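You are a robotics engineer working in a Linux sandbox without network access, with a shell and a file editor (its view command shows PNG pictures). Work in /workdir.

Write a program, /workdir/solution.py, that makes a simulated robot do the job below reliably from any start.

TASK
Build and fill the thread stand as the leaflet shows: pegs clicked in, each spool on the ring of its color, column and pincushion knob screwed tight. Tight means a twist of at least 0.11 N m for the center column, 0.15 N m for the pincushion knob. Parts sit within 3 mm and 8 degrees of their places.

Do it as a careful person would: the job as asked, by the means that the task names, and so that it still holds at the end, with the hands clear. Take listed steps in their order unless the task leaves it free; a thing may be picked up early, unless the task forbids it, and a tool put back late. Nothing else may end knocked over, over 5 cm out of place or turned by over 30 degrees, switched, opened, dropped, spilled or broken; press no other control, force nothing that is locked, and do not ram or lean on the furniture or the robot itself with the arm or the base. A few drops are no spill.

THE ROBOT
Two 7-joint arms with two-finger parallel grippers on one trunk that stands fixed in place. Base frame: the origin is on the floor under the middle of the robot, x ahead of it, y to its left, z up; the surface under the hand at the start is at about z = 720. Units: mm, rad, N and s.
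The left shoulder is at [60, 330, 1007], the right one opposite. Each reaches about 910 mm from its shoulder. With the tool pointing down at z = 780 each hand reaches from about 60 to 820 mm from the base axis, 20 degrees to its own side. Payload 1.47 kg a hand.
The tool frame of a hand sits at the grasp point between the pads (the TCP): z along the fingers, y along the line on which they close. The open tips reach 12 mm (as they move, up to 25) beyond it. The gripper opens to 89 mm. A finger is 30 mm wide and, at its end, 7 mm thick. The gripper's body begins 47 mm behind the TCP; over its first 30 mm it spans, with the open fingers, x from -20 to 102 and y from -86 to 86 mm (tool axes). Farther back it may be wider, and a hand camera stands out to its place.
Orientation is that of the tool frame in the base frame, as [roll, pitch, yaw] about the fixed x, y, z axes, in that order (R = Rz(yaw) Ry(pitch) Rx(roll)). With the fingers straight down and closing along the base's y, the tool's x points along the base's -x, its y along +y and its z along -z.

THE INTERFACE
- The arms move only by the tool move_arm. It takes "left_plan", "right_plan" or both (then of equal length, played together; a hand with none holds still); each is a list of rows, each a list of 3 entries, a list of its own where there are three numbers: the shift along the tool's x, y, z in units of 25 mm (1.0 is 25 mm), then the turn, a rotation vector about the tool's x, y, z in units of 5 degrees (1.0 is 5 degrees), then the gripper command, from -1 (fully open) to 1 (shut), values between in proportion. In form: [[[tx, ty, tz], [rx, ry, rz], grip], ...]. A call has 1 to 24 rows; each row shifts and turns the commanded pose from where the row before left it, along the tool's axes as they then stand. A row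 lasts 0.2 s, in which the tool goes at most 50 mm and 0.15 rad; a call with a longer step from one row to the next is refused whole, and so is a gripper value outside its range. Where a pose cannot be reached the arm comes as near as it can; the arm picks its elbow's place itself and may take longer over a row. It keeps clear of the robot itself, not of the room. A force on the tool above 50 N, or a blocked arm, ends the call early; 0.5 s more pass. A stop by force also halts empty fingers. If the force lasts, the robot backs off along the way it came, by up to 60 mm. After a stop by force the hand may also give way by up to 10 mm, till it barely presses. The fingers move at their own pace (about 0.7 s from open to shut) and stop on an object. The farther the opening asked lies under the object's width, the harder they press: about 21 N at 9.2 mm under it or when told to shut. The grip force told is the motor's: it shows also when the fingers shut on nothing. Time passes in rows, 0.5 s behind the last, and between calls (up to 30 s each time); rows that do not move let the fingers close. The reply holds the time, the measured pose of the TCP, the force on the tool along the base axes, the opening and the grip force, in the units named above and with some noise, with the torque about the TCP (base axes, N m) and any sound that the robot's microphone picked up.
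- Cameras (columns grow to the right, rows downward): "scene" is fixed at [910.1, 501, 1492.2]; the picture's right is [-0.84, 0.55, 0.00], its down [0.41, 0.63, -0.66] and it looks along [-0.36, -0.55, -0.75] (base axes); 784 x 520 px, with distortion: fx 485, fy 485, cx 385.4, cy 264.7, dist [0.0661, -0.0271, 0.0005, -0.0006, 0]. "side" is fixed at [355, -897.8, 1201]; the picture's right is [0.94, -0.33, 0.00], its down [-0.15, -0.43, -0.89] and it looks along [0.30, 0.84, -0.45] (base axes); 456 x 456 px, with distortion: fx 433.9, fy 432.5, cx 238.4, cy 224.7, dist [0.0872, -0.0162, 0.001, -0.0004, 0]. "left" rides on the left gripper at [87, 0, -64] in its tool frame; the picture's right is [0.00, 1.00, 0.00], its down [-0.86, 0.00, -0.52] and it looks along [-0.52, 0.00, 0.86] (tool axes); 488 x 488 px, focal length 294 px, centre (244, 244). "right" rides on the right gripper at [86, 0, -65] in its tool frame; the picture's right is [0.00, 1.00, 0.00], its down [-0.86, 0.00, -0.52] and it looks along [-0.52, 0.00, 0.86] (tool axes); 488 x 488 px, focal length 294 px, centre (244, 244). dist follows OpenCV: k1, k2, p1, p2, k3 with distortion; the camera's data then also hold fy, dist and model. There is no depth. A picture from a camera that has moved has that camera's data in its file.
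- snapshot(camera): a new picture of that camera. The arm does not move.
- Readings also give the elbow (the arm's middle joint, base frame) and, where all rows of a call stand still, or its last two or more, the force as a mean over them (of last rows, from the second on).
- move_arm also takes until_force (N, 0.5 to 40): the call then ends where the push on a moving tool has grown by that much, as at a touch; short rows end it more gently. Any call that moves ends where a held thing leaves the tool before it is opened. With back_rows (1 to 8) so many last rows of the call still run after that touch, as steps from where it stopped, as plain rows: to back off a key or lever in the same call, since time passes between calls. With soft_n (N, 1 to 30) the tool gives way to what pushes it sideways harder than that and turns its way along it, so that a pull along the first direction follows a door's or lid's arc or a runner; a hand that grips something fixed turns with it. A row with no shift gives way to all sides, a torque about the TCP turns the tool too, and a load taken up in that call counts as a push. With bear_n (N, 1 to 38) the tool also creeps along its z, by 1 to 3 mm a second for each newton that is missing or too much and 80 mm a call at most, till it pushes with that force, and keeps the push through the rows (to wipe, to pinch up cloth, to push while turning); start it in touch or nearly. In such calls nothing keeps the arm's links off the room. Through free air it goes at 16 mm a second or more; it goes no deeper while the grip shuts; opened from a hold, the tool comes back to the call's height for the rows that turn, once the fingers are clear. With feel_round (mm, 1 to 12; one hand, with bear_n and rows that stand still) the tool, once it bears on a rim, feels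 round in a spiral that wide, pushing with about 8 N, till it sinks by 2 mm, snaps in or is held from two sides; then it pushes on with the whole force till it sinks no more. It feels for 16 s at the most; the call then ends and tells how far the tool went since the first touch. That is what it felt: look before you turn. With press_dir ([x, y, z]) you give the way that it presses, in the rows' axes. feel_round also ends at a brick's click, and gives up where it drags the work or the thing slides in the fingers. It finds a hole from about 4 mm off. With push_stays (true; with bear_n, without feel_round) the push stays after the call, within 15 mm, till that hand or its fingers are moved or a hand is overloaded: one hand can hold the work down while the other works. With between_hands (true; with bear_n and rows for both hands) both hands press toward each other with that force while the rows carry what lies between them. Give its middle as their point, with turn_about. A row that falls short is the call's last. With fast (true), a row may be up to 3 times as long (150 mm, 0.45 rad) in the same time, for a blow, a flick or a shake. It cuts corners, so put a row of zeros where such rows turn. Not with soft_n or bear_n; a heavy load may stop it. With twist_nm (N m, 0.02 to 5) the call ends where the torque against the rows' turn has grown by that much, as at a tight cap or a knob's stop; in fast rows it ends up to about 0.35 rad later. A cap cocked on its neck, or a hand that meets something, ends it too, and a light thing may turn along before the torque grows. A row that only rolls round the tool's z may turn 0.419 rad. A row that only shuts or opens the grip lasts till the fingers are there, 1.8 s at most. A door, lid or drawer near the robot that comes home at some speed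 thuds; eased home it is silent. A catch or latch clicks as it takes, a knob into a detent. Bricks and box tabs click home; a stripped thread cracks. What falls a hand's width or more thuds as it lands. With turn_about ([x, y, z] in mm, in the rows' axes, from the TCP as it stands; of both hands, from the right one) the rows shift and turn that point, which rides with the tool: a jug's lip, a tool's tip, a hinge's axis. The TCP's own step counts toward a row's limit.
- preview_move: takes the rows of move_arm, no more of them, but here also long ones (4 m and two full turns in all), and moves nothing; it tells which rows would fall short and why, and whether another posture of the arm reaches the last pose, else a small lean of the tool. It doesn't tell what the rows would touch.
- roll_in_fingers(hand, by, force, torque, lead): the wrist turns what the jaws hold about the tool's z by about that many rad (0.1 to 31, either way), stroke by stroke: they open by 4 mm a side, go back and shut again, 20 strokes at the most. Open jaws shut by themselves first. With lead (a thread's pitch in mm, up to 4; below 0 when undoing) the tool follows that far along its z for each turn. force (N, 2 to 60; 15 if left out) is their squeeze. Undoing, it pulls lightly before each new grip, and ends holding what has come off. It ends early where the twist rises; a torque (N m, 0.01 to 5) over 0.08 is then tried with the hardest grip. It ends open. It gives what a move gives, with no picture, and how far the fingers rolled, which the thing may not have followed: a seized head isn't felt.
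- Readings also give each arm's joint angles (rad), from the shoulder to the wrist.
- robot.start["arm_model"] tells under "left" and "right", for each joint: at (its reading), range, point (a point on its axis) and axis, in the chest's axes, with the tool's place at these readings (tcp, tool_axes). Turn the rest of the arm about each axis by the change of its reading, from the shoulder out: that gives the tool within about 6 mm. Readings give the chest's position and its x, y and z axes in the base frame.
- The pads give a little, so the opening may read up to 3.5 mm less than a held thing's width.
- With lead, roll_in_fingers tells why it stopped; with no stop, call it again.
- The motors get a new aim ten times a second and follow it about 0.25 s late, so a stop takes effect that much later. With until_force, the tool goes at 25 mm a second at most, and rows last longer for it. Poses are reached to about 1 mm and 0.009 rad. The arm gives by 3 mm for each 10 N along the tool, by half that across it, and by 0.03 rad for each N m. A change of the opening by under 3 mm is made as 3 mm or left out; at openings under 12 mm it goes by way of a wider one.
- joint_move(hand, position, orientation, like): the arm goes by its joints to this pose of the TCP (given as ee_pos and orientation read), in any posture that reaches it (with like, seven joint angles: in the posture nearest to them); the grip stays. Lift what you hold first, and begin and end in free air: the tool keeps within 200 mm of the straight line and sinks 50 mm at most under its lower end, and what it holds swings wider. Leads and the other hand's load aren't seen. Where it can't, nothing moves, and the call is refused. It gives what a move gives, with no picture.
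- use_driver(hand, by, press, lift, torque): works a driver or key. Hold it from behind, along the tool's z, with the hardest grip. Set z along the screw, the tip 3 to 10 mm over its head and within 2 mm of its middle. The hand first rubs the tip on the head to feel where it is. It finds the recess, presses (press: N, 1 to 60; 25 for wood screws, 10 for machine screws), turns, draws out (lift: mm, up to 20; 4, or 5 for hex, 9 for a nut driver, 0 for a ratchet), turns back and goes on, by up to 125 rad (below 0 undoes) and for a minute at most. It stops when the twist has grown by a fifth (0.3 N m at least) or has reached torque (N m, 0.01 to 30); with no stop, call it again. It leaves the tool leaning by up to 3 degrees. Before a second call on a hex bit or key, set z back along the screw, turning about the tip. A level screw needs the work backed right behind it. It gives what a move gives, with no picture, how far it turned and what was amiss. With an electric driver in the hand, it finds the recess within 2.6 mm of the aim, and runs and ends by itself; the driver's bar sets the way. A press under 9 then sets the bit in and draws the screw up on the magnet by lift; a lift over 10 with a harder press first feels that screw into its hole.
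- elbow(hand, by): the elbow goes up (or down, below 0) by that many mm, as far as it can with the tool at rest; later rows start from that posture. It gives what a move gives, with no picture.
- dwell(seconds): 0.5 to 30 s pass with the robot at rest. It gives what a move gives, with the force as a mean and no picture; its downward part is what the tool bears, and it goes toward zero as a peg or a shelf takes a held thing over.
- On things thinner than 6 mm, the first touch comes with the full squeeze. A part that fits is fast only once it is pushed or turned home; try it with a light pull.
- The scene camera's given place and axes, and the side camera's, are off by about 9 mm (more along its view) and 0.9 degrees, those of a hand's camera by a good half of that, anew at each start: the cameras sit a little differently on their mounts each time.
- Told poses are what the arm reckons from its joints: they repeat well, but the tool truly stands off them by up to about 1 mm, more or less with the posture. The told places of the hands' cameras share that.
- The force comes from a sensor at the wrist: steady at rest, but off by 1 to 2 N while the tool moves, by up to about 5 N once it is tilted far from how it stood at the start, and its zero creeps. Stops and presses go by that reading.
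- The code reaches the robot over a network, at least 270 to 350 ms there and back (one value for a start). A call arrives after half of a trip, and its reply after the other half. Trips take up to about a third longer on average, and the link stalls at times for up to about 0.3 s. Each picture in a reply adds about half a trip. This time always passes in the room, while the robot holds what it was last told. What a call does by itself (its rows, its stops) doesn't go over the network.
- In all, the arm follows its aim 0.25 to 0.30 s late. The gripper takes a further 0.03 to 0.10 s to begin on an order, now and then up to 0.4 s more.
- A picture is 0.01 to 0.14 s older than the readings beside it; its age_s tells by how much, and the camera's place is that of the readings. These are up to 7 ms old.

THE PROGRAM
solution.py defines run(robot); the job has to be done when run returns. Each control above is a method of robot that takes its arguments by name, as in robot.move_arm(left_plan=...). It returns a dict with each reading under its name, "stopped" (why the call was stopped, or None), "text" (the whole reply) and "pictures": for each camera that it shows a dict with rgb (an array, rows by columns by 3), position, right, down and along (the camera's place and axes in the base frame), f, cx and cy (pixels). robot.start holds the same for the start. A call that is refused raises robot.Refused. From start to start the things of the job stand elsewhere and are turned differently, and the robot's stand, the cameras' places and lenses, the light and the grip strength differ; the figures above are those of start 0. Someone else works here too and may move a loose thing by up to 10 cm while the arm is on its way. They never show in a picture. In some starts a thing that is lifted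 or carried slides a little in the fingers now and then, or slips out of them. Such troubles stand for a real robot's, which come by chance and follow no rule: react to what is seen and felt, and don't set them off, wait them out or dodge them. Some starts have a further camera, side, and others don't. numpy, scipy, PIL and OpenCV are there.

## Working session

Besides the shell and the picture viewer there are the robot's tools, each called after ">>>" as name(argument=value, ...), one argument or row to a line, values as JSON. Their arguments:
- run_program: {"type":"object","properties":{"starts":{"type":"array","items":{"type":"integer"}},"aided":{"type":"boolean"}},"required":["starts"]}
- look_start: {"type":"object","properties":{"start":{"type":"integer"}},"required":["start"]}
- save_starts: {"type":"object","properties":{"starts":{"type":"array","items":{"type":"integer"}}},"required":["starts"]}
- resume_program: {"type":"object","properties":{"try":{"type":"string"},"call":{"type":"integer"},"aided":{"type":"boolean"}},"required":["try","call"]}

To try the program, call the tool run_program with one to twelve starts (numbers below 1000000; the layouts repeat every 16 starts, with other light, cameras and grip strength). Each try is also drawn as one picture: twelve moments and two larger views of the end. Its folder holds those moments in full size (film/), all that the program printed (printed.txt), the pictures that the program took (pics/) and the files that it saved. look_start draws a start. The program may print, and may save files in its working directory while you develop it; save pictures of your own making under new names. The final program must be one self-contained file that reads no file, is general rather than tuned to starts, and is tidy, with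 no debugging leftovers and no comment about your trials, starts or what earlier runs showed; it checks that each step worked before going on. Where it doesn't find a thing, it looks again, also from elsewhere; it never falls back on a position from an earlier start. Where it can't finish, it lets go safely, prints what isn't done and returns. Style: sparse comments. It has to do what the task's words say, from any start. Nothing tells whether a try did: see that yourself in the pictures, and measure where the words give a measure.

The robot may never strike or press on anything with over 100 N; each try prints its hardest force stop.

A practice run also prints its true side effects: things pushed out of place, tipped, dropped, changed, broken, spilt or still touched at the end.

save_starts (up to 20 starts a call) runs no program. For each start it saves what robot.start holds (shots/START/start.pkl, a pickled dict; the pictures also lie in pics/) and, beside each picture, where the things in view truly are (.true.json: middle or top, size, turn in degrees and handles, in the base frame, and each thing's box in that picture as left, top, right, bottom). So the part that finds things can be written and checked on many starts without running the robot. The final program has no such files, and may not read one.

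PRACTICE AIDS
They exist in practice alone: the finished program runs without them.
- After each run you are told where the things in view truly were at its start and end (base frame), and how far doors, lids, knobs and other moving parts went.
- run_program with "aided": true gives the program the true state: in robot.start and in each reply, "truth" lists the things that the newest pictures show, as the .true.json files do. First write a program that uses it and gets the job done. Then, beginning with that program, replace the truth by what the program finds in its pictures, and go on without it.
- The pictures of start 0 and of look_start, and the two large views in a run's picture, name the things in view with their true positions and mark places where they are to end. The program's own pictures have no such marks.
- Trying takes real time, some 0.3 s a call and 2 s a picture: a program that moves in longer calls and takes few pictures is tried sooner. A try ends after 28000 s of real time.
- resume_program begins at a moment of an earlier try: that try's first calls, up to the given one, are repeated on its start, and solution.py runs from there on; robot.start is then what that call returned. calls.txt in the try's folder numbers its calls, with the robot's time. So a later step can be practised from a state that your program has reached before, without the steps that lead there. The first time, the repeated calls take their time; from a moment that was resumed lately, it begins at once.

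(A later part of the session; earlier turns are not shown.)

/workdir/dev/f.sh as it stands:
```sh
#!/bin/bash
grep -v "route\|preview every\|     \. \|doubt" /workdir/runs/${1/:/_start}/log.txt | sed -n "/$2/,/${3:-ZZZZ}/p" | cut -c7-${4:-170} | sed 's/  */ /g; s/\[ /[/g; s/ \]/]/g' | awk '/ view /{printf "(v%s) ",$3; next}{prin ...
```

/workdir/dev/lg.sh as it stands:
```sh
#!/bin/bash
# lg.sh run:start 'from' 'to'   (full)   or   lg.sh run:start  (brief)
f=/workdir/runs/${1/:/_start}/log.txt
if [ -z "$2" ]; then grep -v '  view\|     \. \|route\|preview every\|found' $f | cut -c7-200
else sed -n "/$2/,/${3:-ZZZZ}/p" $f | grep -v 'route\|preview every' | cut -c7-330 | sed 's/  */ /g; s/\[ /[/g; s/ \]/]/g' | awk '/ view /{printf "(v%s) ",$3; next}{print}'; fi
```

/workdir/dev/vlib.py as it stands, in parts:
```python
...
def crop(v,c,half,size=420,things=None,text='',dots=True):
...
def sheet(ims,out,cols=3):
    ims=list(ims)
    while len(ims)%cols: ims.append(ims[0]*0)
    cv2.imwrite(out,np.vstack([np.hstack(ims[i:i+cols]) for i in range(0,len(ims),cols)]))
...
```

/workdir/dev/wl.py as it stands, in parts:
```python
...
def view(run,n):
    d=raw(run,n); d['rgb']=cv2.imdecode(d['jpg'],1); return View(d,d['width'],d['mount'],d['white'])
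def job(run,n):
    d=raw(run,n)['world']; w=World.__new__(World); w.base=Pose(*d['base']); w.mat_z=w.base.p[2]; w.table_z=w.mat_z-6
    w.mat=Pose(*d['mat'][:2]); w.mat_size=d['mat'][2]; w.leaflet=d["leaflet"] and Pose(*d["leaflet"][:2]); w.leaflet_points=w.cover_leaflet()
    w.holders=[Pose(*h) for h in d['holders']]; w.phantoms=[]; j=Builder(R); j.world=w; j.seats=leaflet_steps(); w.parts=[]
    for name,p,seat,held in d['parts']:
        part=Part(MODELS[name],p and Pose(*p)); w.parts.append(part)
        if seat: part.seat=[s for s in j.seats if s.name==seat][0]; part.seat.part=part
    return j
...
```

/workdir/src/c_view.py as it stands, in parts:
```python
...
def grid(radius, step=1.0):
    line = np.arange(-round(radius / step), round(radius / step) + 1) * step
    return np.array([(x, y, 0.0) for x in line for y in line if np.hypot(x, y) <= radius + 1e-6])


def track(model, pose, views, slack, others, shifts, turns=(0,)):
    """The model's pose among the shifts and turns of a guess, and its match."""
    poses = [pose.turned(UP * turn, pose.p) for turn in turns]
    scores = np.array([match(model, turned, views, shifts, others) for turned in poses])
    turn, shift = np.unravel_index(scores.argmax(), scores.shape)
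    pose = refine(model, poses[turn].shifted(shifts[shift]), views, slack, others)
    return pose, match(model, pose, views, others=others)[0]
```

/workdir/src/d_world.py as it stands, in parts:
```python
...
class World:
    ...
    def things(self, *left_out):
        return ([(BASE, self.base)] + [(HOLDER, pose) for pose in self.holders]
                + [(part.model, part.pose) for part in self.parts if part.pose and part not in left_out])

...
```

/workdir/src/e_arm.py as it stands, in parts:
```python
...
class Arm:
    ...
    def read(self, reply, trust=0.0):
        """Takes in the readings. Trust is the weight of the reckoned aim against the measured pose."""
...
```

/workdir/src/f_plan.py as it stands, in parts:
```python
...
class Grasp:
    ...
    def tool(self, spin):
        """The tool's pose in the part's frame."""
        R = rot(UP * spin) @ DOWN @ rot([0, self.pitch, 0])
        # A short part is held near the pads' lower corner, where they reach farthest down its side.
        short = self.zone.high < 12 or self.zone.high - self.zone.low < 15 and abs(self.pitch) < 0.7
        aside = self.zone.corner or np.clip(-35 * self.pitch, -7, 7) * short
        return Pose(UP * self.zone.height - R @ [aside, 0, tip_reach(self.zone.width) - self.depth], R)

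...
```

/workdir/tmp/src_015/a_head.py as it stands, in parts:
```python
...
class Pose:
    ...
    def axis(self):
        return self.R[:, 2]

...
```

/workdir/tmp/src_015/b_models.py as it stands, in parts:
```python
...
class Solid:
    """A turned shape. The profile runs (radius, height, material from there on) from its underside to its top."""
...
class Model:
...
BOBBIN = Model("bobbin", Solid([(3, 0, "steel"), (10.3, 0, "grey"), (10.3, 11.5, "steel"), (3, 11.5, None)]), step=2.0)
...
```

View /workdir/tmp/v.png

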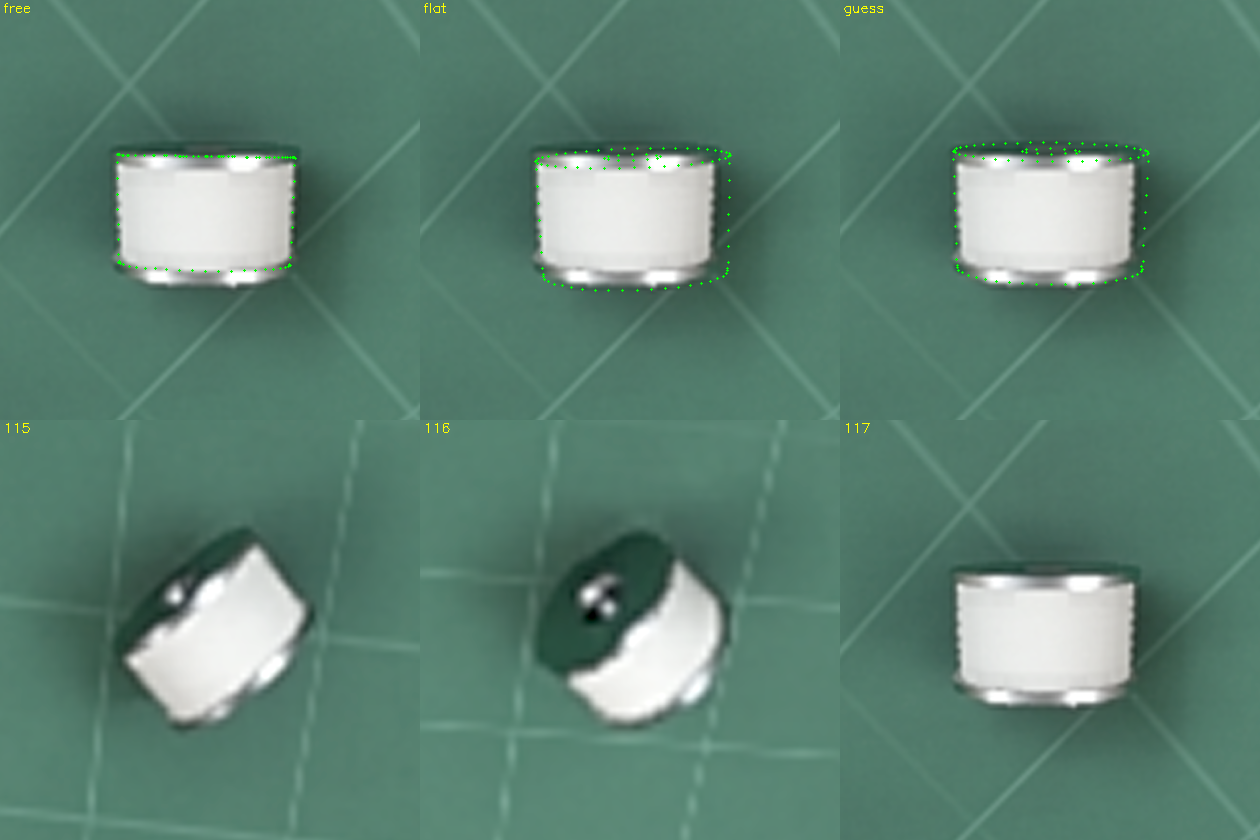

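```bash
cd /workdir/dev; cat > t25.py <<'E'
from wl import *
import vlib, re
NEW=[Model("bobbin", Solid([(3, 0, "steel"), (10.3, 0, "grey"), (10.3, t, None), (r, t, "grey"), (r, 11.5-t, None), (10.3, 11.5-t, "grey"), (10.3, 11.5, "steel"), (3, 11.5, None)],smooth=sm), step=2.0) for r,t,sm in ((9.4,1.0,()),(9.4,1.0,(2,3,4,5)),(9.6,0.8,()),(9.2,1.2,()))]
run='015:114'
j=job(run,117); w=j.world
part=[p for p in w.parts if p.model is BOBBIN and not p.seat][0]
V={n:view(run,n) for n in (115,116,117)}
others=w.things(part)
ims=[]
for M in [BOBBIN]+NEW:
  for name,views in (('117',[V[117]]),('far',[V[115],V[116]]),('all',list(V.values()))):
    pose,score=track(M,part.pose,views,[8,8,4,.2,.2,.3],others,grid(5))
    p3,s3=track(M,part.pose,views,[8,8,.3,.003,.003,.3],others,grid(3))
    print(name,'free',pose(BOBBIN.middle).round(1),np.degrees(pose.tilt).round(1),round(score,2),'flat',p3(BOBBIN.middle).round(1),p3.axis.round(2),round(s3,2))
    if name=='117': ims.append(vlib.crop(V[117],part.centre,25,things=[(M,p3)]))
  print()
vlib.sheet(ims,'/workdir/tmp/v.png')
# standing bobbins
for run in ('015:114','015:115','015:119','015:122','015:125'):
    L=os.popen("/workdir/dev/f.sh %s 'bobbin 1'"%run).read()
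    for n in re.findall(r'\(v(\d+)\)\s+\d+\] measure bobbin [^\n]*tilt [01]\.',L)[:6]:
        j=job(run,n); w=j.world; v=view(run,n)
        part=min([p for p in w.parts if p.model is BOBBIN and not p.seat and p.pose],key=lambda p:np.linalg.norm(p.centre-v.tool.p))
        out=[]
        for M in [BOBBIN]+NEW[:2]:
            p,s=track(M,part.pose,[v],[8,8,.3,.003,.003,.3],w.things(part),grid(3))
            q,t=track(M,part.pose,[v],[8,8,4,.2,.2,.3],w.things(part),grid(3))
            out.append('%s %.2f free %.2f dz %.1f'%((p.p-part.pose.p).round(2)[:2],s,t,q.p[2]-p.p[2]))
        print(run,n,' | '.join(out))
E
python3 t25.py
```

```text
117 free [ 692.9 -319.9  724.3] 95.0 0.76 flat [ 693.  -321.1  735.7] [ 0.74 -0.67 -0.  ] 0.52
far free [ 694.7 -324.   732.4] 79.1 0.64 flat [ 693.8 -321.3  735.7] [ 0.72 -0.69 -0.  ] 0.72
all free [ 693.3 -321.   735.3] 94.0 0.71 flat [ 693.7 -321.4  735.6] [ 0.72 -0.7   0.  ] 0.68

117 free [ 693.8 -320.5  735.3] 94.3 0.59 flat [ 694.3 -321.   735.8] [ 0.73 -0.69  0.  ] 0.59
far free [ 693.7 -321.1  735.7] 88.2 0.73 flat [ 693.7 -321.1  735.7] [ 0.73 -0.69  0.  ] 0.76
all free [ 693.9 -321.1  735.4] 91.2 0.7 flat [ 694.  -321.1  735.5] [ 0.72 -0.69  0.  ] 0.7

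117 free [ 693.8 -320.6  736.5] 94.6 0.61 flat [ 694.3 -321.   735.8] [ 0.72 -0.69  0.  ] 0.59
far free [ 693.6 -321.1  735.6] 87.8 0.71 flat [ 693.6 -321.   735.7] [ 0.73 -0.68  0.  ] 0.71
all free [ 693.6 -320.8  735.2] 93.5 0.68 flat [ 694.  -321.1  735.5] [ 0.72 -0.69  0.  ] 0.68

117 free [ 693.6 -320.4  733.4] 94.2 0.59 flat [ 694.3 -320.9  735.7] [ 0.72 -0.69  0.  ] 0.58
far free [ 693.7 -321.2  735.5] 88.7 0.74 flat [ 693.6 -321.   735.6] [ 0.72 -0.69  0.  ] 0.74
all free [ 693.4 -320.9  735.2] 93.5 0.7 flat [ 693.9 -321.2  735.4] [ 0.72 -0.69  0.  ] 0.71

117 free [ 694.  -320.7  737.6] 94.8 0.58 flat [ 694.3 -321.   735.9] [ 0.73 -0.69 -0.  ] 0.61
far free [ 693.7 -321.   735.7] 87.9 0.73 flat [ 693.8 -321.2  735.7] [ 0.73 -0.69  0.  ] 0.74
all free [ 693.9 -320.9  735.8] 92.3 0.7 flat [ 694.  -321.1  735.7] [ 0.73 -0.69 -0.  ] 0.7

015:114 98 [0.82 0.12] 0.71 free 0.80 dz -3.5 | [0.65 0.23] 0.73 free 0.77 dz -2.6 | [0.67 0.17] 0.69 free 0.75 dz -3.1
015:114 99 [-0.41  0.15] 0.85 free 0.85 dz -1.2 | [-0.36  0.19] 0.79 free 0.79 dz 0.3 | [-0.5   0.36] 0.83 free 0.82 dz -0.8
015:114 103 [0.29 0.16] 0.83 free 0.85 dz 0.1 | [0.29 0.16] 0.79 free 0.80 dz 0.6 | [0.27 0.13] 0.74 free 0.77 dz 0.3
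015:114 104 [0.37 0.17] 0.83 free 0.86 dz -1.2 | [0.37 0.25] 0.82 free 0.82 dz 0.1 | [0.43 0.35] 0.81 free 0.83 dz -0.8
015:114 108 [0.19 0.21] 0.81 free 0.84 dz -1.3 | [0.25 0.36] 0.82 free 0.83 dz -0.5 | [0.29 0.4 ] 0.77 free 0.81 dz -1.0
015:114 109 [-0.6  -0.56] 0.84 free 0.84 dz -2.0 | [-0.47 -0.39] 0.86 free 0.85 dz -0.6 | [-0.48 -0.43] 0.84 free 0.81 dz -1.5
015:115 100 [0.29 0.06] 0.83 free 0.85 dz 0.1 | [0.28 0.09] 0.80 free 0.81 dz 0.8 | [0.3  0.05] 0.78 free 0.79 dz 0.5
015:115 101 [-0.39 -0.1 ] 0.83 free 0.83 dz -2.0 | [-0.41 -0.01] 0.85 free 0.85 dz 0.0 | [-0.42  0.11] 0.82 free 0.83 dz -1.0
015:115 105 [ 0.7  -0.21] 0.85 free 0.86 dz 0.3 | [ 0.68 -0.2 ] 0.82 free 0.83 dz 0.7 | [ 0.73 -0.22] 0.78 free 0.79 dz 0.4
015:115 106 [-0.21  0.2 ] 0.83 free 0.85 dz -1.2 | [-0.21  0.32] 0.84 free 0.81 dz 0.8 | [-0.26  0.33] 0.83 free 0.81 dz -0.7
015:115 110 [-0.94 -0.09] 0.83 free 0.84 dz -1.5 | [-0.84  0.01] 0.84 free 0.84 dz -0.6 | [-0.85 -0.03] 0.81 free 0.81 dz -1.2
015:115 111 [ 0.01 -0.21] 0.85 free 0.86 dz -1.5 | [-0.01 -0.24] 0.86 free 0.86 dz 0.0 | [-0.06 -0.3 ] 0.84 free 0.84 dz -0.4
015:119 101 [ 0.47 -0.17] 0.84 free 0.86 dz -0.4 | [ 0.46 -0.15] 0.82 free 0.83 dz 0.2 | [ 0.47 -0.18] 0.79 free 0.80 dz -0.1
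015:119 102 [0.2  0.38] 0.84 free 0.85 dz -0.5 | [0.05 0.28] 0.84 free 0.85 dz 0.6 | [0.23 0.42] 0.83 free 0.83 dz -0.3
015:119 106 [-0.22 -0.31] 0.85 free 0.85 dz -0.2 | [-0.25 -0.3 ] 0.81 free 0.81 dz 0.2 | [-0.21 -0.33] 0.77 free 0.77 dz -0.2
015:119 107 [-0.45  0.3 ] 0.80 free 0.83 dz -2.9 | [-0.16  0.12] 0.84 free 0.84 dz -1.6 | [-0.21  0.16] 0.81 free 0.79 dz -2.8
015:119 111 [-0.25 -0.12] 0.86 free 0.86 dz 0.6 | [-0.3  -0.12] 0.82 free 0.84 dz 1.1 | [-0.25 -0.12] 0.77 free 0.79 dz 0.7
015:119 112 [-0.06 -0.11] 0.86 free 0.88 dz -1.7 | [-0.14 -0.11] 0.85 free 0.87 dz 0.0 | [-0.22 -0.13] 0.83 free 0.86 dz -0.8
015:122 114 [ 0.37 -0.1 ] 0.87 free 0.86 dz 0.9 | [ 0.37 -0.1 ] 0.82 free 0.84 dz 1.3 | [ 0.39 -0.13] 0.78 free 0.80 dz 0.9
015:122 115 [-0.35  0.25] 0.84 free 0.86 dz -0.8 | [-0.38  0.33] 0.84 free 0.83 dz 1.5 | [-0.4   0.42] 0.82 free 0.82 dz 0.0
015:122 119 [0.48 0.15] 0.86 free 0.86 dz 0.7 | [0.46 0.18] 0.83 free 0.83 dz 1.2 | [0.49 0.14] 0.79 free 0.80 dz 0.8
015:122 120 [-0.03 -0.06] 0.86 free 0.86 dz -0.3 | [-0.03 -0.02] 0.83 free 0.83 dz 1.7 | [-0.1  0.1] 0.83 free 0.82 dz 0.3
015:122 124 [-0.27  0.61] 0.83 free 0.85 dz 0.2 | [-0.11  0.68] 0.81 free 0.84 dz 0.9 | [-0.12  0.69] 0.78 free 0.79 dz 0.3
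015:122 125 [-0.06 -0.16] 0.86 free 0.86 dz 1.0 | [-0.22 -0.26] 0.85 free 0.85 dz 2.0 | [-0.27 -0.28] 0.84 free 0.84 dz 1.7
015:125 98 [0.92 0.48] 0.84 free 0.85 dz -0.6 | [0.92 0.53] 0.82 free 0.83 dz 0.2 | [0.94 0.48] 0.80 free 0.79 dz -0.3
015:125 99 [-0.13  0.21] 0.82 free 0.83 dz -2.3 | [-0.14  0.12] 0.83 free 0.85 dz -0.4 | [-0.18  0.37] 0.83 free 0.83 dz -1.5
015:125 103 [1.05 0.07] 0.86 free 0.86 dz 0.4 | [1.02 0.09] 0.82 free 0.83 dz 1.0 | [1.05 0.05] 0.78 free 0.78 dz 0.6
015:125 104 [-0.58  0.72] 0.83 free 0.84 dz -2.3 | [-0.42  0.49] 0.85 free 0.84 dz -0.8 | [-0.4   0.53] 0.83 free 0.80 dz -2.1
015:125 108 [ 0.31 -0.22] 0.52 free 0.52 dz -0.0 | [ 0.37 -0.36] 0.61 free 0.54 dz -0.0 | [ 0.2 -0.4] 0.51 free 0.50 dz -0.1
015:125 109 [-0.39  0.11] 0.86 free 0.86 dz 0.7 | [-0.45  0.05] 0.86 free 0.87 dz 1.1 | [-0.54  0.01] 0.85 free 0.86 dz 0.9
```

```bash
cd /workdir; dev/lg.sh 015:114 'bobbin 4' | sed -n 18,60p | cut -c1-220
```

```text
(v115)  1007] . r [679.7 -267.4 869.9] [-1.46 -0.25 -0.03] F [-0.2 0.2 -0.2] T -0.01 w 88.8 0.2 q [-0.4 -1.5]
(v116)  1007] found bobbin [693.7 -321.3 735.7] 90 0.73
 1007] plan bobbin right pitch 90 w 20.6 depth 4.2 open 34.6 [698.9 -326.3 756.9 -3.9 -0. -0.] [491.5 -145. 755.7 -3.1 -0. -0.9]
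 1016] . r [639.9 -269.4 796.1] [-3.91 -0. -0.] F [-0.1 0.3 -0.1] T -0.01 w 59.6 0.0 q [-0.7 0.5]
(v117)  1016] measure bobbin [692.9 -319.9 724.3] moved [-0.8 1.4 -11.5] tilt 95.0 0.61 0.76
 1016] SETBACK the bobbin lay otherwise than it had seemed
 1016] nudge bobbin right on top [692.9 -319.9 759.7 -0.5 0. -0.] [45. 0. 0.]
 1034] . r [693.2 -319.3 788.9] [-0.49 -0. -0.] F [-0.1 0.3 -0.2] T -0.01 w 0.0 18.1 q [-0. -2.6]
 1034] . r [693.3 -319.6 789.4] [-0.49 -0. -0.] F [-0.1 0.3 -0.1] T -0.01 w 0.0 18.4 q [-0. -2.6]
 1036] . r [692.8 -320.1 771.] [-0.49 -0. -0.] F [-0.1 0.1 -0.1] T -0.01 w 0.0 18.1 q [-0. -2.6]
 1037] . r [693. -319.4 768.8] [-0.48 -0. -0.] F [-0.3 0.2 0.2] T -0.01 w 0.0 18.7 q [-0. -2.6] | stopped in row 4 (right hand): TOUCH
 1039] . r [693.1 -319.6 768.8] [-0.48 0. -0.] F [-0.1 0.9 3.9] T -0.03 w 0.0 17.5 q [-0. -2.6]
 1040] . r [693.4 -319.6 769.] [-0.48 0. 0.] F [-0.5 -0.3 1.1] T -0.01 w 0.0 18.5 q [0. -2.6] | stopped in row 3 (right hand): TOUCH
 1042] . r [693.7 -319.3 802.5] [-0.48 0. 0.] F [0. 0. 0.] T -0.01 w 0.0 18.7 q [0. -2.6]
 1045] . r [752.6 -393.8 871.9] [-1.38 0. -0.] F [-0.1 0.2 -0.5] T -0.01 w 88.8 0.0 q [-0.1 -1.9]
(v118)  1048] . r [725.3 -306. 871.4] [-0.79 -0.18 -0.18] F [0. 0.2 -0.2] T -0.02 w 88.8 0.0 q [-0.2 -2.2]
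(v119)  1048] found bobbin [693.7 -321.3 735.9] 90 0.71
 1048] SETBACK the bobbin couldn't be gripped where it was
 1048] plan bobbin right pitch 90 w 20.6 depth 4.2 open 34.6 [698.9 -326.2 757.1 -3.9 0. 0.] [491.5 -145. 755.7 -3.1 -0. -0.9]
 1057] . r [640.3 -270.1 797.] [-3.9 -0. 0.] F [0. 0.2 0.] T -0.01 w 60.1 0.1 q [-0.6 0.5]
 1058] . r [639.8 -270.1 796.7] [-3.9 0. -0.] F [-0.1 0.3 -0.1] T -0.02 w 60.1 0.1 q [-0.6 0.5]
(v120)  1058] measure bobbin [692.9 -320. 724.2] moved [-0.8 1.3 -11.7] tilt 95.5 0.61 0.76
 1058] SETBACK the bobbin lay otherwise than it had seemed
 1058] nudge bobbin right on top [692.9 -320. 759.7 -0.5 0. -0.] [45. 0. 0.]
 1076] . r [693.6 -319.9 788.9] [-0.48 0. 0.] F [0.1 0.4 0.] T 0.0 w 0.0 19.1 q [0. -2.6]
 1077] . r [693.6 -320.1 789.1] [-0.48 0. 0.] F [0.1 0.4 0.] T 0.0 w 0.0 18.4 q [0. -2.6]
 1078] . r [693.1 -319.9 771.4] [-0.48 0. 0.] F [0.1 0.5 -0.1] T 0.0 w 0.0 18.3 q [0. -2.6]
 1080] . r [693.3 -319.8 769.] [-0.48 0. 0.] F [0.2 0.4 0.3] T 0.0 w 0.0 18.9 q [0. -2.6] | stopped in row 4 (right hand): TOUCH
 1081] . r [693.1 -319.9 769.] [-0.48 0. -0.] F [0.1 1.1 3.6] T 0.0 w 0.0 17.0 q [0. -2.6]
 1082] . r [695.7 -320.1 769.1] [-0.48 0. 0.] F [0.1 0.2 0.2] T -0.01 w 0.0 18.8 q [0. -2.6] | stopped in row 3 (right hand): TOUCH
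 1084] . r [695.4 -319.8 802.7] [-0.48 0. 0.] F [-0.1 0.2 -0.1] T 0.0 w 0.0 18.7 q [0. -2.6]
 1087] . r [750.7 -393.3 870.3] [-1.39 0. 0.] F [-0.1 0.4 0.] T 0.0 w 88.8 0.2 q [-0.1 -1.9]
(v121)  1090] . r [724.6 -306.2 870.7] [-0.78 -0.17 -0.17] F [0.1 0.1 -0.1] T -0.02 w 88.8 0.0 q [-0.1 -2.2]
(v122)  1090] found bobbin [694. -321.2 735.8] 90 0.71
 1090] SETBACK the bobbin couldn't be gripped where it was
 1090] plan bobbin right pitch 90 w 20.6 depth 4.2 open 34.6 [699.2 -326.2 757. -3.9 0. 0.] [491.5 -145. 755.7 -3.1 -0. -0.9]
 1099] . r [640.5 -269.7 796.3] [-3.91 -0. 0.] F [0.4 0.4 -0.1] T 0.0 w 59.6 0.1 q [-0.6 0.6]
 1100] . r [640.7 -269.5 796.4] [-3.9 -0. 0.] F [0.2 0.3 0.] T -0.01 w 59.6 0.0 q [-0.6 0.6]
(v123)  1100] measure bobbin [692.7 -319.9 723.7] moved [-1.3 1.3 -12.1] tilt 95.5 0.61 0.77
 1100] SETBACK the bobbin lay otherwise than it had seemed
 1100] nudge bobbin right on top [692.7 -319.9 759.1 -0.5 0. -0.] [45. 0. 0.]
 1118] . r [692.8 -320.5 789.5] [-0.48 -0. 0.] F [0.2 0.4 0.1] T -0.01 w 0.0 18.8 q [0.1 -2.6]
 1119] . r [692.6 -320.1 788.8] [-0.48 -0. 0.] F [0.2 0.5 -0.2] T -0.01 w 0.0 18.7 q [0.1 -2.6]
```

```bash
cd /workdir; cat src/e_arm.py
```

```text
# ---------------------------------------------------------------- the arms

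FULL_OPEN = 89.0
WRIST_BACK, WRIST_OFFSET, MAX_STRETCH, FULL_STRETCH = 247.0, 76.0, 639.0, 646.0
ROW_SHIFT, CARRY_SHIFT, ROW_TURN, MAX_ROWS = 47.0, 32.0, 0.145, 24
STROKE, LEAD = 4.7, 1.0
SAG, SPREAD = 0.9, 0.3  # mm that the outstretched arm gives upward and outward for each newton of push


class Setback(Exception):
    """Something didn't work out, but can be tried again."""


class Trouble(Exception):
    """The job can't go on."""


def tool_pose(coords):
    """Coords are the TCP's place, its yaw, and its lean about the base's x and y."""
    return Pose(np.array(coords[:3], float), rot([*coords[4:], 0]) @ rot(UP * coords[3]) @ DOWN)


def row(start, end, opening):
    turn = Rotation.from_matrix(start.R.T @ end.R).as_rotvec(degrees=True)
    return [(start.local(end.p) / 25).tolist(), (turn / 5).tolist(), float(np.clip(1 - 2 * opening / FULL_OPEN, -1, 1))]


class Arm:
    def __init__(self, robot, name):
        self.robot, self.name, self.side = robot, name, 1 if name == "left" else -1
        self.shoulder = np.array(robot.start["chest position"]) + [60, 330 * self.side, 0]
        self.opening = FULL_OPEN
        self.mount, self.white = np.zeros(6), None
        self.offset, self.lens_offset, self.lens_gaps = np.zeros(3), np.zeros(3), []
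        self.held = self.hold = None
        self.clicks = 0
        self.read(robot.start)
        self.tare()
        self.came_from = self.pose.p

    def read(self, reply, trust=0.0):
        """Takes in the readings. Trust is the weight of the reckoned aim against the measured pose."""
        self.reply = reply
        self.pose = Pose(reply[f"{self.name}_ee_pos"] + self.offset,
                         Rotation.from_euler("xyz", reply[f"{self.name}_orientation"]).as_matrix())
        self.width = reply[f"{self.name}_gripper_width"]
        self.joints = reply[f"{self.name}_joint angles"]
        self.strain = np.array([reply[f"{self.name}_ft_force"][2], reply[f"{self.name}_wrist_torque"][2]])
        self.clicks += bool(re.search("heard:.*(snap|click)", reply.get("text", "")))
        if trust:
            miss = Rotation.from_matrix(self.aim.R @ self.pose.R.T).as_rotvec()
            self.aim = Pose(self.pose.p + np.clip(trust * (self.aim.p - self.pose.p), -0.7, 0.7),
                            rot(trust * miss) @ self.pose.R)
        else:
            self.aim = self.pose
        log_reply(self, reply)  # dbg

    def align(self, shift):
        """Shifts the camera's told places, and the readings of the TCP into agreement with them."""
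        self.lens_offset, self.offset = shift, shift + np.mean(self.lens_gaps, 0)
        self.pose, self.aim = self.pose.shifted(self.offset), self.aim.shifted(self.offset)

    def tare(self):
        self.zero = self.strain

    @property
    def load(self):
        return (self.strain - self.zero)[0]

    @property
    def twist(self):
        return (self.strain - self.zero)[1]

    def wrist(self, pose):
        return pose.p - WRIST_BACK * pose.axis - self.shoulder

    def bearing(self, pose):
        x, y, _ = self.wrist(pose)
        return np.arctan2(y, x)

    def winding(self, pose):
        """How far the last joint is turned from its end stop, at which the camera faces the shoulder."""
        x = rot(swing(pose.axis, -UP)) @ pose.R[:, 0]
        return (self.side * (np.arctan2(-x[1], -x[0]) - self.bearing(pose)) + 0.1) % (2 * np.pi) - 0.1

    def coords(self, pose):
        return np.r_[pose.p, self.bearing(pose) + self.side * self.winding(pose), swing(-UP, pose.axis)[:2]]

    def stretch(self, pose):
        wrist = self.wrist(pose)
        along = wrist @ pose.axis
        return np.hypot(along, np.linalg.norm(wrist - along * pose.axis) - WRIST_OFFSET)

    def reaches(self, pose, limit=MAX_STRETCH):
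        margin = 0.25 + 0.5 * between(pose.axis, -UP)
        return (self.stretch(pose) < limit and np.linalg.norm(self.wrist(pose)[:2]) > 270
                and margin < self.winding(pose) < 5.9 - margin)

    def drawn_in(self, pose):
        while self.stretch(pose) > MAX_STRETCH - 2:
            pose = pose.shifted(-3 * heading(self.bearing(pose)))
        return pose

    def facing(self, point, winding, pitch=0.0):
        """The tool pointing down at a place, with its camera tipped up by the pitch."""
        x, y, _ = np.array(point, float) - self.shoulder
        pose = tool_pose([*point, np.arctan2(y, x) + self.side * winding, 0, 0])
        return pose @ Pose(np.zeros(3), rot([0, pitch, 0]))

    def steps(self, start, waypoints, shift=ROW_SHIFT, turn=ROW_TURN):
        poses = [start]
        for goal in waypoints:
            a, b = self.coords(poses[-1]), self.coords(goal)
            angle = abs(b[3] - a[3]) + np.linalg.norm((b - a)[4:]) + 1e-6
            count = max(np.linalg.norm((b - a)[:3]) / shift, angle / turn)
            poses += [tool_pose(c) for c in np.linspace(a, b, int(np.ceil(count)) + 1)[1:]]
        return poses

    def move(self, *waypoints, opening=None, shift=ROW_SHIFT, rest=0, **options):
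        """Goes through the waypoints; False if a touch or a limit ended that early."""
        self.opening = self.opening if opening is None else opening
        self.came_from = self.aim.p if waypoints else self.came_from
        poses = self.steps(self.aim, waypoints, shift)
        poses += poses[-1:] * rest
        for i in range(0, len(poses) - 1, MAX_ROWS):
            piece = poses[i:i + MAX_ROWS + 1]
            plan = [row(a, b, self.opening) for a, b in zip(piece, piece[1:])]
            reply = self.robot.move_arm(**{f"{self.name}_plan": plan}, **options)
            arrived = not reply["stopped"] and "out of reach" not in reply["text"]
            self.aim = piece[-1]
            self.read(reply, 0.7 * (arrived and "bear_n" not in options))
            if not arrived:
                return False
        return True

    def go(self, *waypoints, **options):
        if not self.move(*waypoints, **options):
            raise self.setback()

    def setback(self):
        return Setback(f"the {self.name} arm didn't get there: {self.reply['stopped'] or 'out of reach'}")

    def grip(self, opening):
        self.move(opening=opening, rest=1)

    def sink(self, over, z, pace=3.0):
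        """Comes in under a pose, then goes straight down to a height or till it touches."""
        self.aim = self.pose
        self.move(over.shifted(-2 * UP), over.shifted(UP * (z - over.p[2])), until_force=3, shift=pace)

    def feel(self, over, z, force):
        """The height at which the tool is held up under a pose."""
        self.go(over, rest=1)
        self.tare()
        self.sink(over, z)
        self.push(force, over.p)
        height = self.pose.p[2]
        self.ease()
        return height

    def probe(self, over, floor, mouth, drop, radius, force):
        """Feels for a hole under a pose and at six spots round it; True once the tool has dropped below the mouth."""
        self.go(over, rest=1)
        self.tare()
        for aside in [np.zeros(3)] + [radius * heading(i * np.pi / 3) for i in range(6)]:
            if aside.any():
                raised = self.aim.shifted(3.5 * UP)
                over = over.shifted(UP * (raised.p[2] - over.p[2]))
                self.go(raised, over.shifted(aside), rest=1)
            self.sink(over.shifted(aside), floor)
            if self.pose.p[2] > mouth - drop - 1:
                self.push(force, over.p + aside)
            log("probe", (self.pose.p - over.p)[:2].round(1), round(self.pose.p[2] - mouth, 1), round(self.load, 1))  # dbg
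            height = self.pose.p[2]
            self.ease()
            if height < mouth - drop:
                return True
            mouth = max(height, mouth - 0.4)
        return False

    def push(self, force, over):
        """Presses down till something clicks or the force is reached, and keeps the tool over the spot."""
        clicks, floor = self.clicks, self.pose.p[2] - 8
        for _ in range(4 + int(force / 3)):
            more = min(force - self.load, 4.5)
            if more < 1 or self.clicks > clicks or self.pose.p[2] < floor:
                break
            inward = -0.7 * SPREAD * more * heading(self.bearing(self.pose))
            self.move(self.aim.shifted(inward - SAG * more * UP + 0.7 * (over - self.pose.p) * [1, 1, 0]), rest=1)

    def ease(self):
        """Takes the push off."""
        if self.load > 2:
            outward = 0.7 * SPREAD * heading(self.bearing(self.pose))
            self.move(self.aim.shifted(self.load * (SAG * UP + outward)), rest=1)

    def roll(self, angle, pace=0.4):
        """Turns about the tool's own axis."""
        count = int(np.ceil(abs(angle) / pace))
        plan = [row(self.aim, self.aim @ standing([0, 0, 0], angle / count), self.opening) for _ in range(count)]
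        if plan:
            self.read(self.robot.move_arm(**{f"{self.name}_plan": plan}))

    def wind_back(self):
        self.roll(self.side * self.joints[6] - STROKE / 2)

    def screw_stroke(self, axis, twist):
        """Turns clockwise about an upright axis, following the thread; False if the twist rose first."""
        angles = np.arange(0, self.side * self.joints[6] + STROKE / 2, 0.14)[1:]
        return self.move(*[self.aim.turned(-UP * angle, axis).shifted(-UP * LEAD * angle / (2 * np.pi))
                           for angle in angles], twist_nm=twist)

    def could(self, *waypoints):
        poses = self.steps(self.aim, waypoints, 2000, 1.5)[:MAX_ROWS + 1]
        plan = [row(a, b, self.opening) for a, b in zip(poses, poses[1:])]
        try:
            text = self.robot.preview_move(**{f"{self.name}_plan": plan})["text"]
        except self.robot.Refused:
            return True
        log("preview", text)  # dbg
        return "fall short" not in text

    def snapshot(self):
        picture = self.robot.snapshot(camera=self.name)["pictures"][self.name]
        self.lens_gaps.append(picture["position"] - self.pose(LENS) + self.offset)
        return {**picture, "position": picture["position"] + self.lens_offset}, self.width

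    def look(self):
        view = View(*self.snapshot(), self.mount, self.white)
        log_view(self, view)  # dbg
        return view
```

```bash
cd /workdir; dev/f.sh 015:117 'center column' 'peg at yellow' | cut -c1-200
```

```text
 88] ===== center column
 88] plan column right pitch 85 w 6 depth 2.0 open 15 [829.4 -94.7 750.5 -5. -0.1 -0.5] [530.2 69.8 810.7 -3.3 -0.2 -1.5]
 88] untangle [-1.714, 0.538, 1.403, 1.986, -0.59, 1.126, -1.222]
(v19)  129] measure column [852. -61.1 730.6] moved [0.2 -0.6 -0.5] tilt 90.8 0.59 0.59
 129] narrow 33
(v20)  134] measure column [852.1 -61.1 730.2] moved [0.1 -0. -0.4] tilt 90.7 0.62 0.62
 139] gripped 0.0 [0.2 0.1 23.5]
 142] SETBACK the fingers missed the column
 142] plan column right pitch 85 w 6 depth 2.0 open 12.5 [830.1 -95.6 749.6 -5. -0. -0.5] [530.1 69.5 810.7 -3.2 -0.2 -1.5]
(v21)  148] measure column [855.6 -49.6 730.6] moved [3.5 11.4 0.4] tilt 90.8 0.48 0.57
 148] SETBACK the column lay otherwise than it had seemed
 148] plan column right pitch -90 w 6 depth 1.0 open 12.5 [848. -89.3 748.5 -1.4 0.2 -0.7] [674.3 -225.3 760.6 -2.1 0. -0.]
(v22)  174] measure column [851. -21. 731.] moved [-4.6 28.7 0.4] tilt 90.8 0.38 0.48
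 174] SETBACK the column lay otherwise than it had seemed
 174] nudge column left [850.9 34.3 749.5 2.5 -0.5 -0.6] [-23. -39. 0.]
(v23) (v24)  225] found column [852.6 -70.5 729.8] 91 0.45
 225] SETBACK the column couldn't be gripped where it was
(v25) (v26)  257] measure column [852.5 -70.6 729.6] moved [-0.1 -0.1 -0.2] tilt 91.4 0.51 0.53
 257] SETBACK the column couldn't be gripped where it was
 257] nudge column right on top [848.3 -74.6 770.2 -2.4 0.5 -0.5] [-34. -29. 0.]
(v27) (v28)  305] found column [851.6 -73.6 729.5] 91 0.48
 305] SETBACK the column couldn't be gripped where it was
(v29) (v30)  331] measure column [851.9 -73.6 729.8] moved [0.3 -0.1 0.2] tilt 90.9 0.53 0.48
 331] SETBACK the column couldn't be gripped where it was
 331] plan column right pitch 102 w 6 depth 0.0 open 12.5 [855. -107.9 750.5 -4.3 0. -0.6] [709.1 -220.8 761.1 -4.2 -0.2 -0.1]
(v31)  355] measure column [852.3 -73.5 729.5] moved [0.4 0.1 -0.3] tilt 91.2 0.48 0.56
(v32)  357] measure column [852.1 -73.6 729.6] moved [-0.2 -0.1 0.1] tilt 91.0 0.6 0.59
 363] gripped 5.1 [-0.1 -0.4 25.5]
(v33)  368] in hand [-0. -0. -0.] [0. 0. -0.] [0.06] slid [-1.5 -0. 2.2] [0. 0. -0.] 0.06
 372] set down [-0. -0.6 -1.5]
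 374] plan column right pitch 78 w 24 depth 7.5 open 38 [697.4 -201.4 754.3 -4.2 0.2 0.1] [535.6 67. 780.4 -3.1 -0. -1.4]
(v34)  378] measure column [691.6 -194.5 736.8] moved [-1.4 -0.9 -0.2] tilt 90.8 0.52 0.65
(v35)  381] measure column [691.6 -194.5 736.2] moved [0. 0. -0.6] tilt 90.8 0.74 0.72
 387] gripped 23.7 [0.7 -0.4 18.1]
(v36)  393] in hand [0. -0.6 0.1] [-0. 0.011 -0.001] [0.63] slid [-0.3 -0.6 0.3] [-0. 0.01 -0.] 0.67
 397] set down [0.4 -0. 0.2]
 400] plan column right final pitch 0 w 24 depth 12.0 open 38 [553.4 67. 790. -0.2 0. -0.] [694.2 -13.5 806. -0.3 0. -0.]
(v37)  415] measure column [552. 68.2 771.5] moved [-1.5 1.2 -0.1] tilt 0.0 0.44 0.44
(v38)  418] measure column [552. 68.1 771.5] moved [-0. -0. -0.1] tilt 0.1 0.67 0.7
 424] gripped 23.1 [0.3 0.2 13.5]
(v39)  429] carrier base [693.8 -13.5 724.6] 30.0 0.72
 429] in hand [-0.4 0.1 0.1] [0.003 -0.001 -0.] [0.36] slid [-1.5 0.1 1.5] [-0. -0. 0.] 0.34
(v40)  431] carrier base [694.1 -13.7 724.5] 30.0 0.76
 436] probe [0.1 0.2] -8.5 0.7
 436] at [0.1 0.2 3.5] 0.7
(v41)  453] carrier base [693.6 -13.7 724.6] 29.9 0.75
(v42)  476] carrier base [693.1 -14.4 724.5] 29.8 0.72
(v43)  496] carrier base [693. -14.4 724.6] 29.8 0.72
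(v44)  516] carrier base [693.1 -14.3 724.6] 29.7 0.74
(v45)  538] carrier base [692.9 -14.2 724.5] 29.6 0.74
(v46)  552] carrier base [693. -13.8 724.5] 29.8 0.76
 568] twist 0.26 4.6
(v47)  574] carrier base [689.2 -17.2 724.6] 29.2 0.76
 574] placed center column [0.2 -0.2 -0.9] -0.0 0.66
 574] ===== peg at yellow
```

```bash
cd /workdir; for r in $(ls runs | grep -E '_start(5|21|37|53|69|85|101)$'); do echo "## $r"; dev/f.sh ${r/_start/:} 'center column' 'peg at yellow' 2>/dev/null| grep -E 'plan|gripped|SETBACK|measure' | head -8 | cut -c1-190; done; dev/lg.sh 015:117 'center column' | sed -n 8,32p | cut -c1-200
```

```text
## 005_start5
## 009_start21
 64] plan column right pitch 85 w 6 depth 3.0 open 12.5 [832.2 -98.5 751.6 -5. -0. -0.5] [531.4 68.1 812.2 -3.3 -0.3 -1.5]
(v19)  100] measure column [853.9 -64.2 732.1] moved [1.1 -0.5 -0.2] tilt 90.8 0.55 0.55
(v20)  103] measure column [853.9 -64.7 731.6] moved [0. -0.5 -0.5] tilt 90.7 0.6 0.59
 108] gripped 5.6 [0.7 0.2 21.7]
 122] plan column right final pitch 0 w 24 depth 12.0 open 38 [553.2 63.8 791.5 -0.9 0. -0.] [694.5 -16.7 807.5 -1.2 0. -0.]
(v22)  134] measure column [553.7 63. 773.] moved [0.5 -0.8 -0.2] tilt 0.1 0.35 0.35
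(v23)  137] measure column [553.8 63.1 772.6] moved [0. 0.2 -0.4] tilt 0.1 0.55 0.56
 142] gripped 23.2 [-0.6 -0.1 13.6]
## 010_start21
## 013_start53
 90] plan column right pitch 78 w 6 depth 2.0 open 12.5 [832.1 -98.9 751.2 -5. 0.1 -0.5] [536.9 20.1 813.7 -3.9 -0.9 -1.]
(v19)  128] measure column [853.2 -61.2 731.1] moved [0.1 0.1 -0.1] tilt 90.8 0.63 0.63
(v20)  130] measure column [853.2 -61.2 731.] moved [0. -0. -0.] tilt 90.8 0.69 0.7
 136] gripped 5.6 [-0.3 -0.5 23.3]
 149] plan column right final pitch 0 w 24 depth 12.0 open 38 [553.7 4.8 790.2 -1.1 0. -0.] [695.1 -14.1 806.2 -1.2 0. -0.]
(v22)  160] measure column [563.3 -4.2 771.9] moved [9.6 -9. 0.] tilt 0.1 0.55 0.55
 160] SETBACK the column lay otherwise than it had seemed
 160] plan column right final pitch 0 w 24 depth 12.0 open 38 [563.3 -4.2 790.2 -1.6 0. 0.] [695.1 -14.1 806.2 -1.6 0. -0.]
 129] narrow 33
 131] . r [786.5 -40.5 787.9] [-4.38 0.25 -0.46] F [0. 0. 0.1] T 0.0 w 32.7 0.1 q [-0.4 1.2]
 134] . r [817.9 -94.2 769.8] [-4.97 -0.05 -0.53] F [-0.1 -0.1 0.3] T 0.02 w 32.7 0.0 q [-0.7 2.]
(v20)  134] measure column [852.1 -61.1 730.2] moved [0.1 -0. -0.4] tilt 90.7 0.62 0.62
 136] . r [820.4 -94.7 765.2] [-4.97 -0.05 -0.53] F [0. 0. 0.1] T 0.0 w 14.7 0.1 q [-0.7 2.]
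 138] . r [830.1 -95. 750.1] [-4.97 -0.05 -0.53] F [0. 0.1 0.1] T -0.01 w 14.7 0.2 q [-0.7 2.]
 139] . r [830. -95.4 750.1] [-4.97 -0.05 -0.53] F [-0.1 0. 0.5] T 0.02 w 0.0 22.9 q [-0.7 2.]
 139] gripped 0.0 [0.2 0.1 23.5]
 141] . r [830.1 -95.3 750.3] [-4.97 -0.05 -0.53] F [0. -0.1 -0.1] T 0.02 w 14.7 0.1 q [-0.7 2.]
 142] . r [809.1 -93.7 784.6] [-4.97 -0.05 -0.53] F [0.1 0. -0.1] T 0.0 w 14.7 0.0 q [-0.7 1.9]
 142] SETBACK the fingers missed the column
 142] plan column right pitch 85 w 6 depth 2.0 open 12.5 [830.1 -95.6 749.6 -5. -0. -0.5] [530.1 69.5 810.7 -3.2 -0.2 -1.5]
 148] . r [788.9 -42.3 787.9] [-4.38 0.26 -0.47] F [0.1 -0.3 0.2] T 0.03 w 59.7 0.1 q [-0.4 1.1]
(v21)  148] measure column [855.6 -49.6 730.6] moved [3.5 11.4 0.4] tilt 90.8 0.48 0.57
 148] SETBACK the column lay otherwise than it had seemed
 148] plan column right pitch -90 w 6 depth 1.0 open 12.5 [848. -89.3 748.5 -1.4 0.2 -0.7] [674.3 -225.3 760.6 -2.1 0. -0.]
 174] . r [814.3 -147.4 785.6] [-1.98 -0.13 -0.32] F [0. 0. 0.2] T 0.01 w 59.7 0.1 q [-0.2 -0.8]
(v22)  174] measure column [851. -21. 731.] moved [-4.6 28.7 0.4] tilt 90.8 0.38 0.48
 174] SETBACK the column lay otherwise than it had seemed
 174] nudge column left [850.9 34.3 749.5 2.5 -0.5 -0.6] [-23. -39. 0.]
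 208] . r [499.6 -559.7 920.] [-1.99 0. 0.] F [-0.3 0. 0.2] T 0.0 w 59.7 0.1 q [-0.4 -1.7]
 212] . l [850.3 34.8 777.3] [2.49 -0.45 -0.6] F [0.1 0.1 -0.1] T 0.0 w 0.0 22.5 q [-0.2 -0.9]
 214] . l [851. 34.9 761.6] [2.48 -0.45 -0.59] F [0.2 0.2 0.1] T -0.03 w 0.0 22.7 q [-0.1 -0.9]
 216] . l [850.7 33.7 750.] [2.49 -0.46 -0.6] F [0.2 0.1 -0.2] T -0.02 w 0.0 23.0 q [-0.1 -0.9]
 219] . l [827.8 -5.3 750.4] [2.49 -0.46 -0.59] F [0.2 0.2 0.] T -0.03 w 0.0 22.5 q [-0.1 -0.8]
```

```bash
cd /workdir/dev; python3 vlib.py 015:117 19 20 21 19:60 20:50 22 && echo ok
```

```text
ok
```

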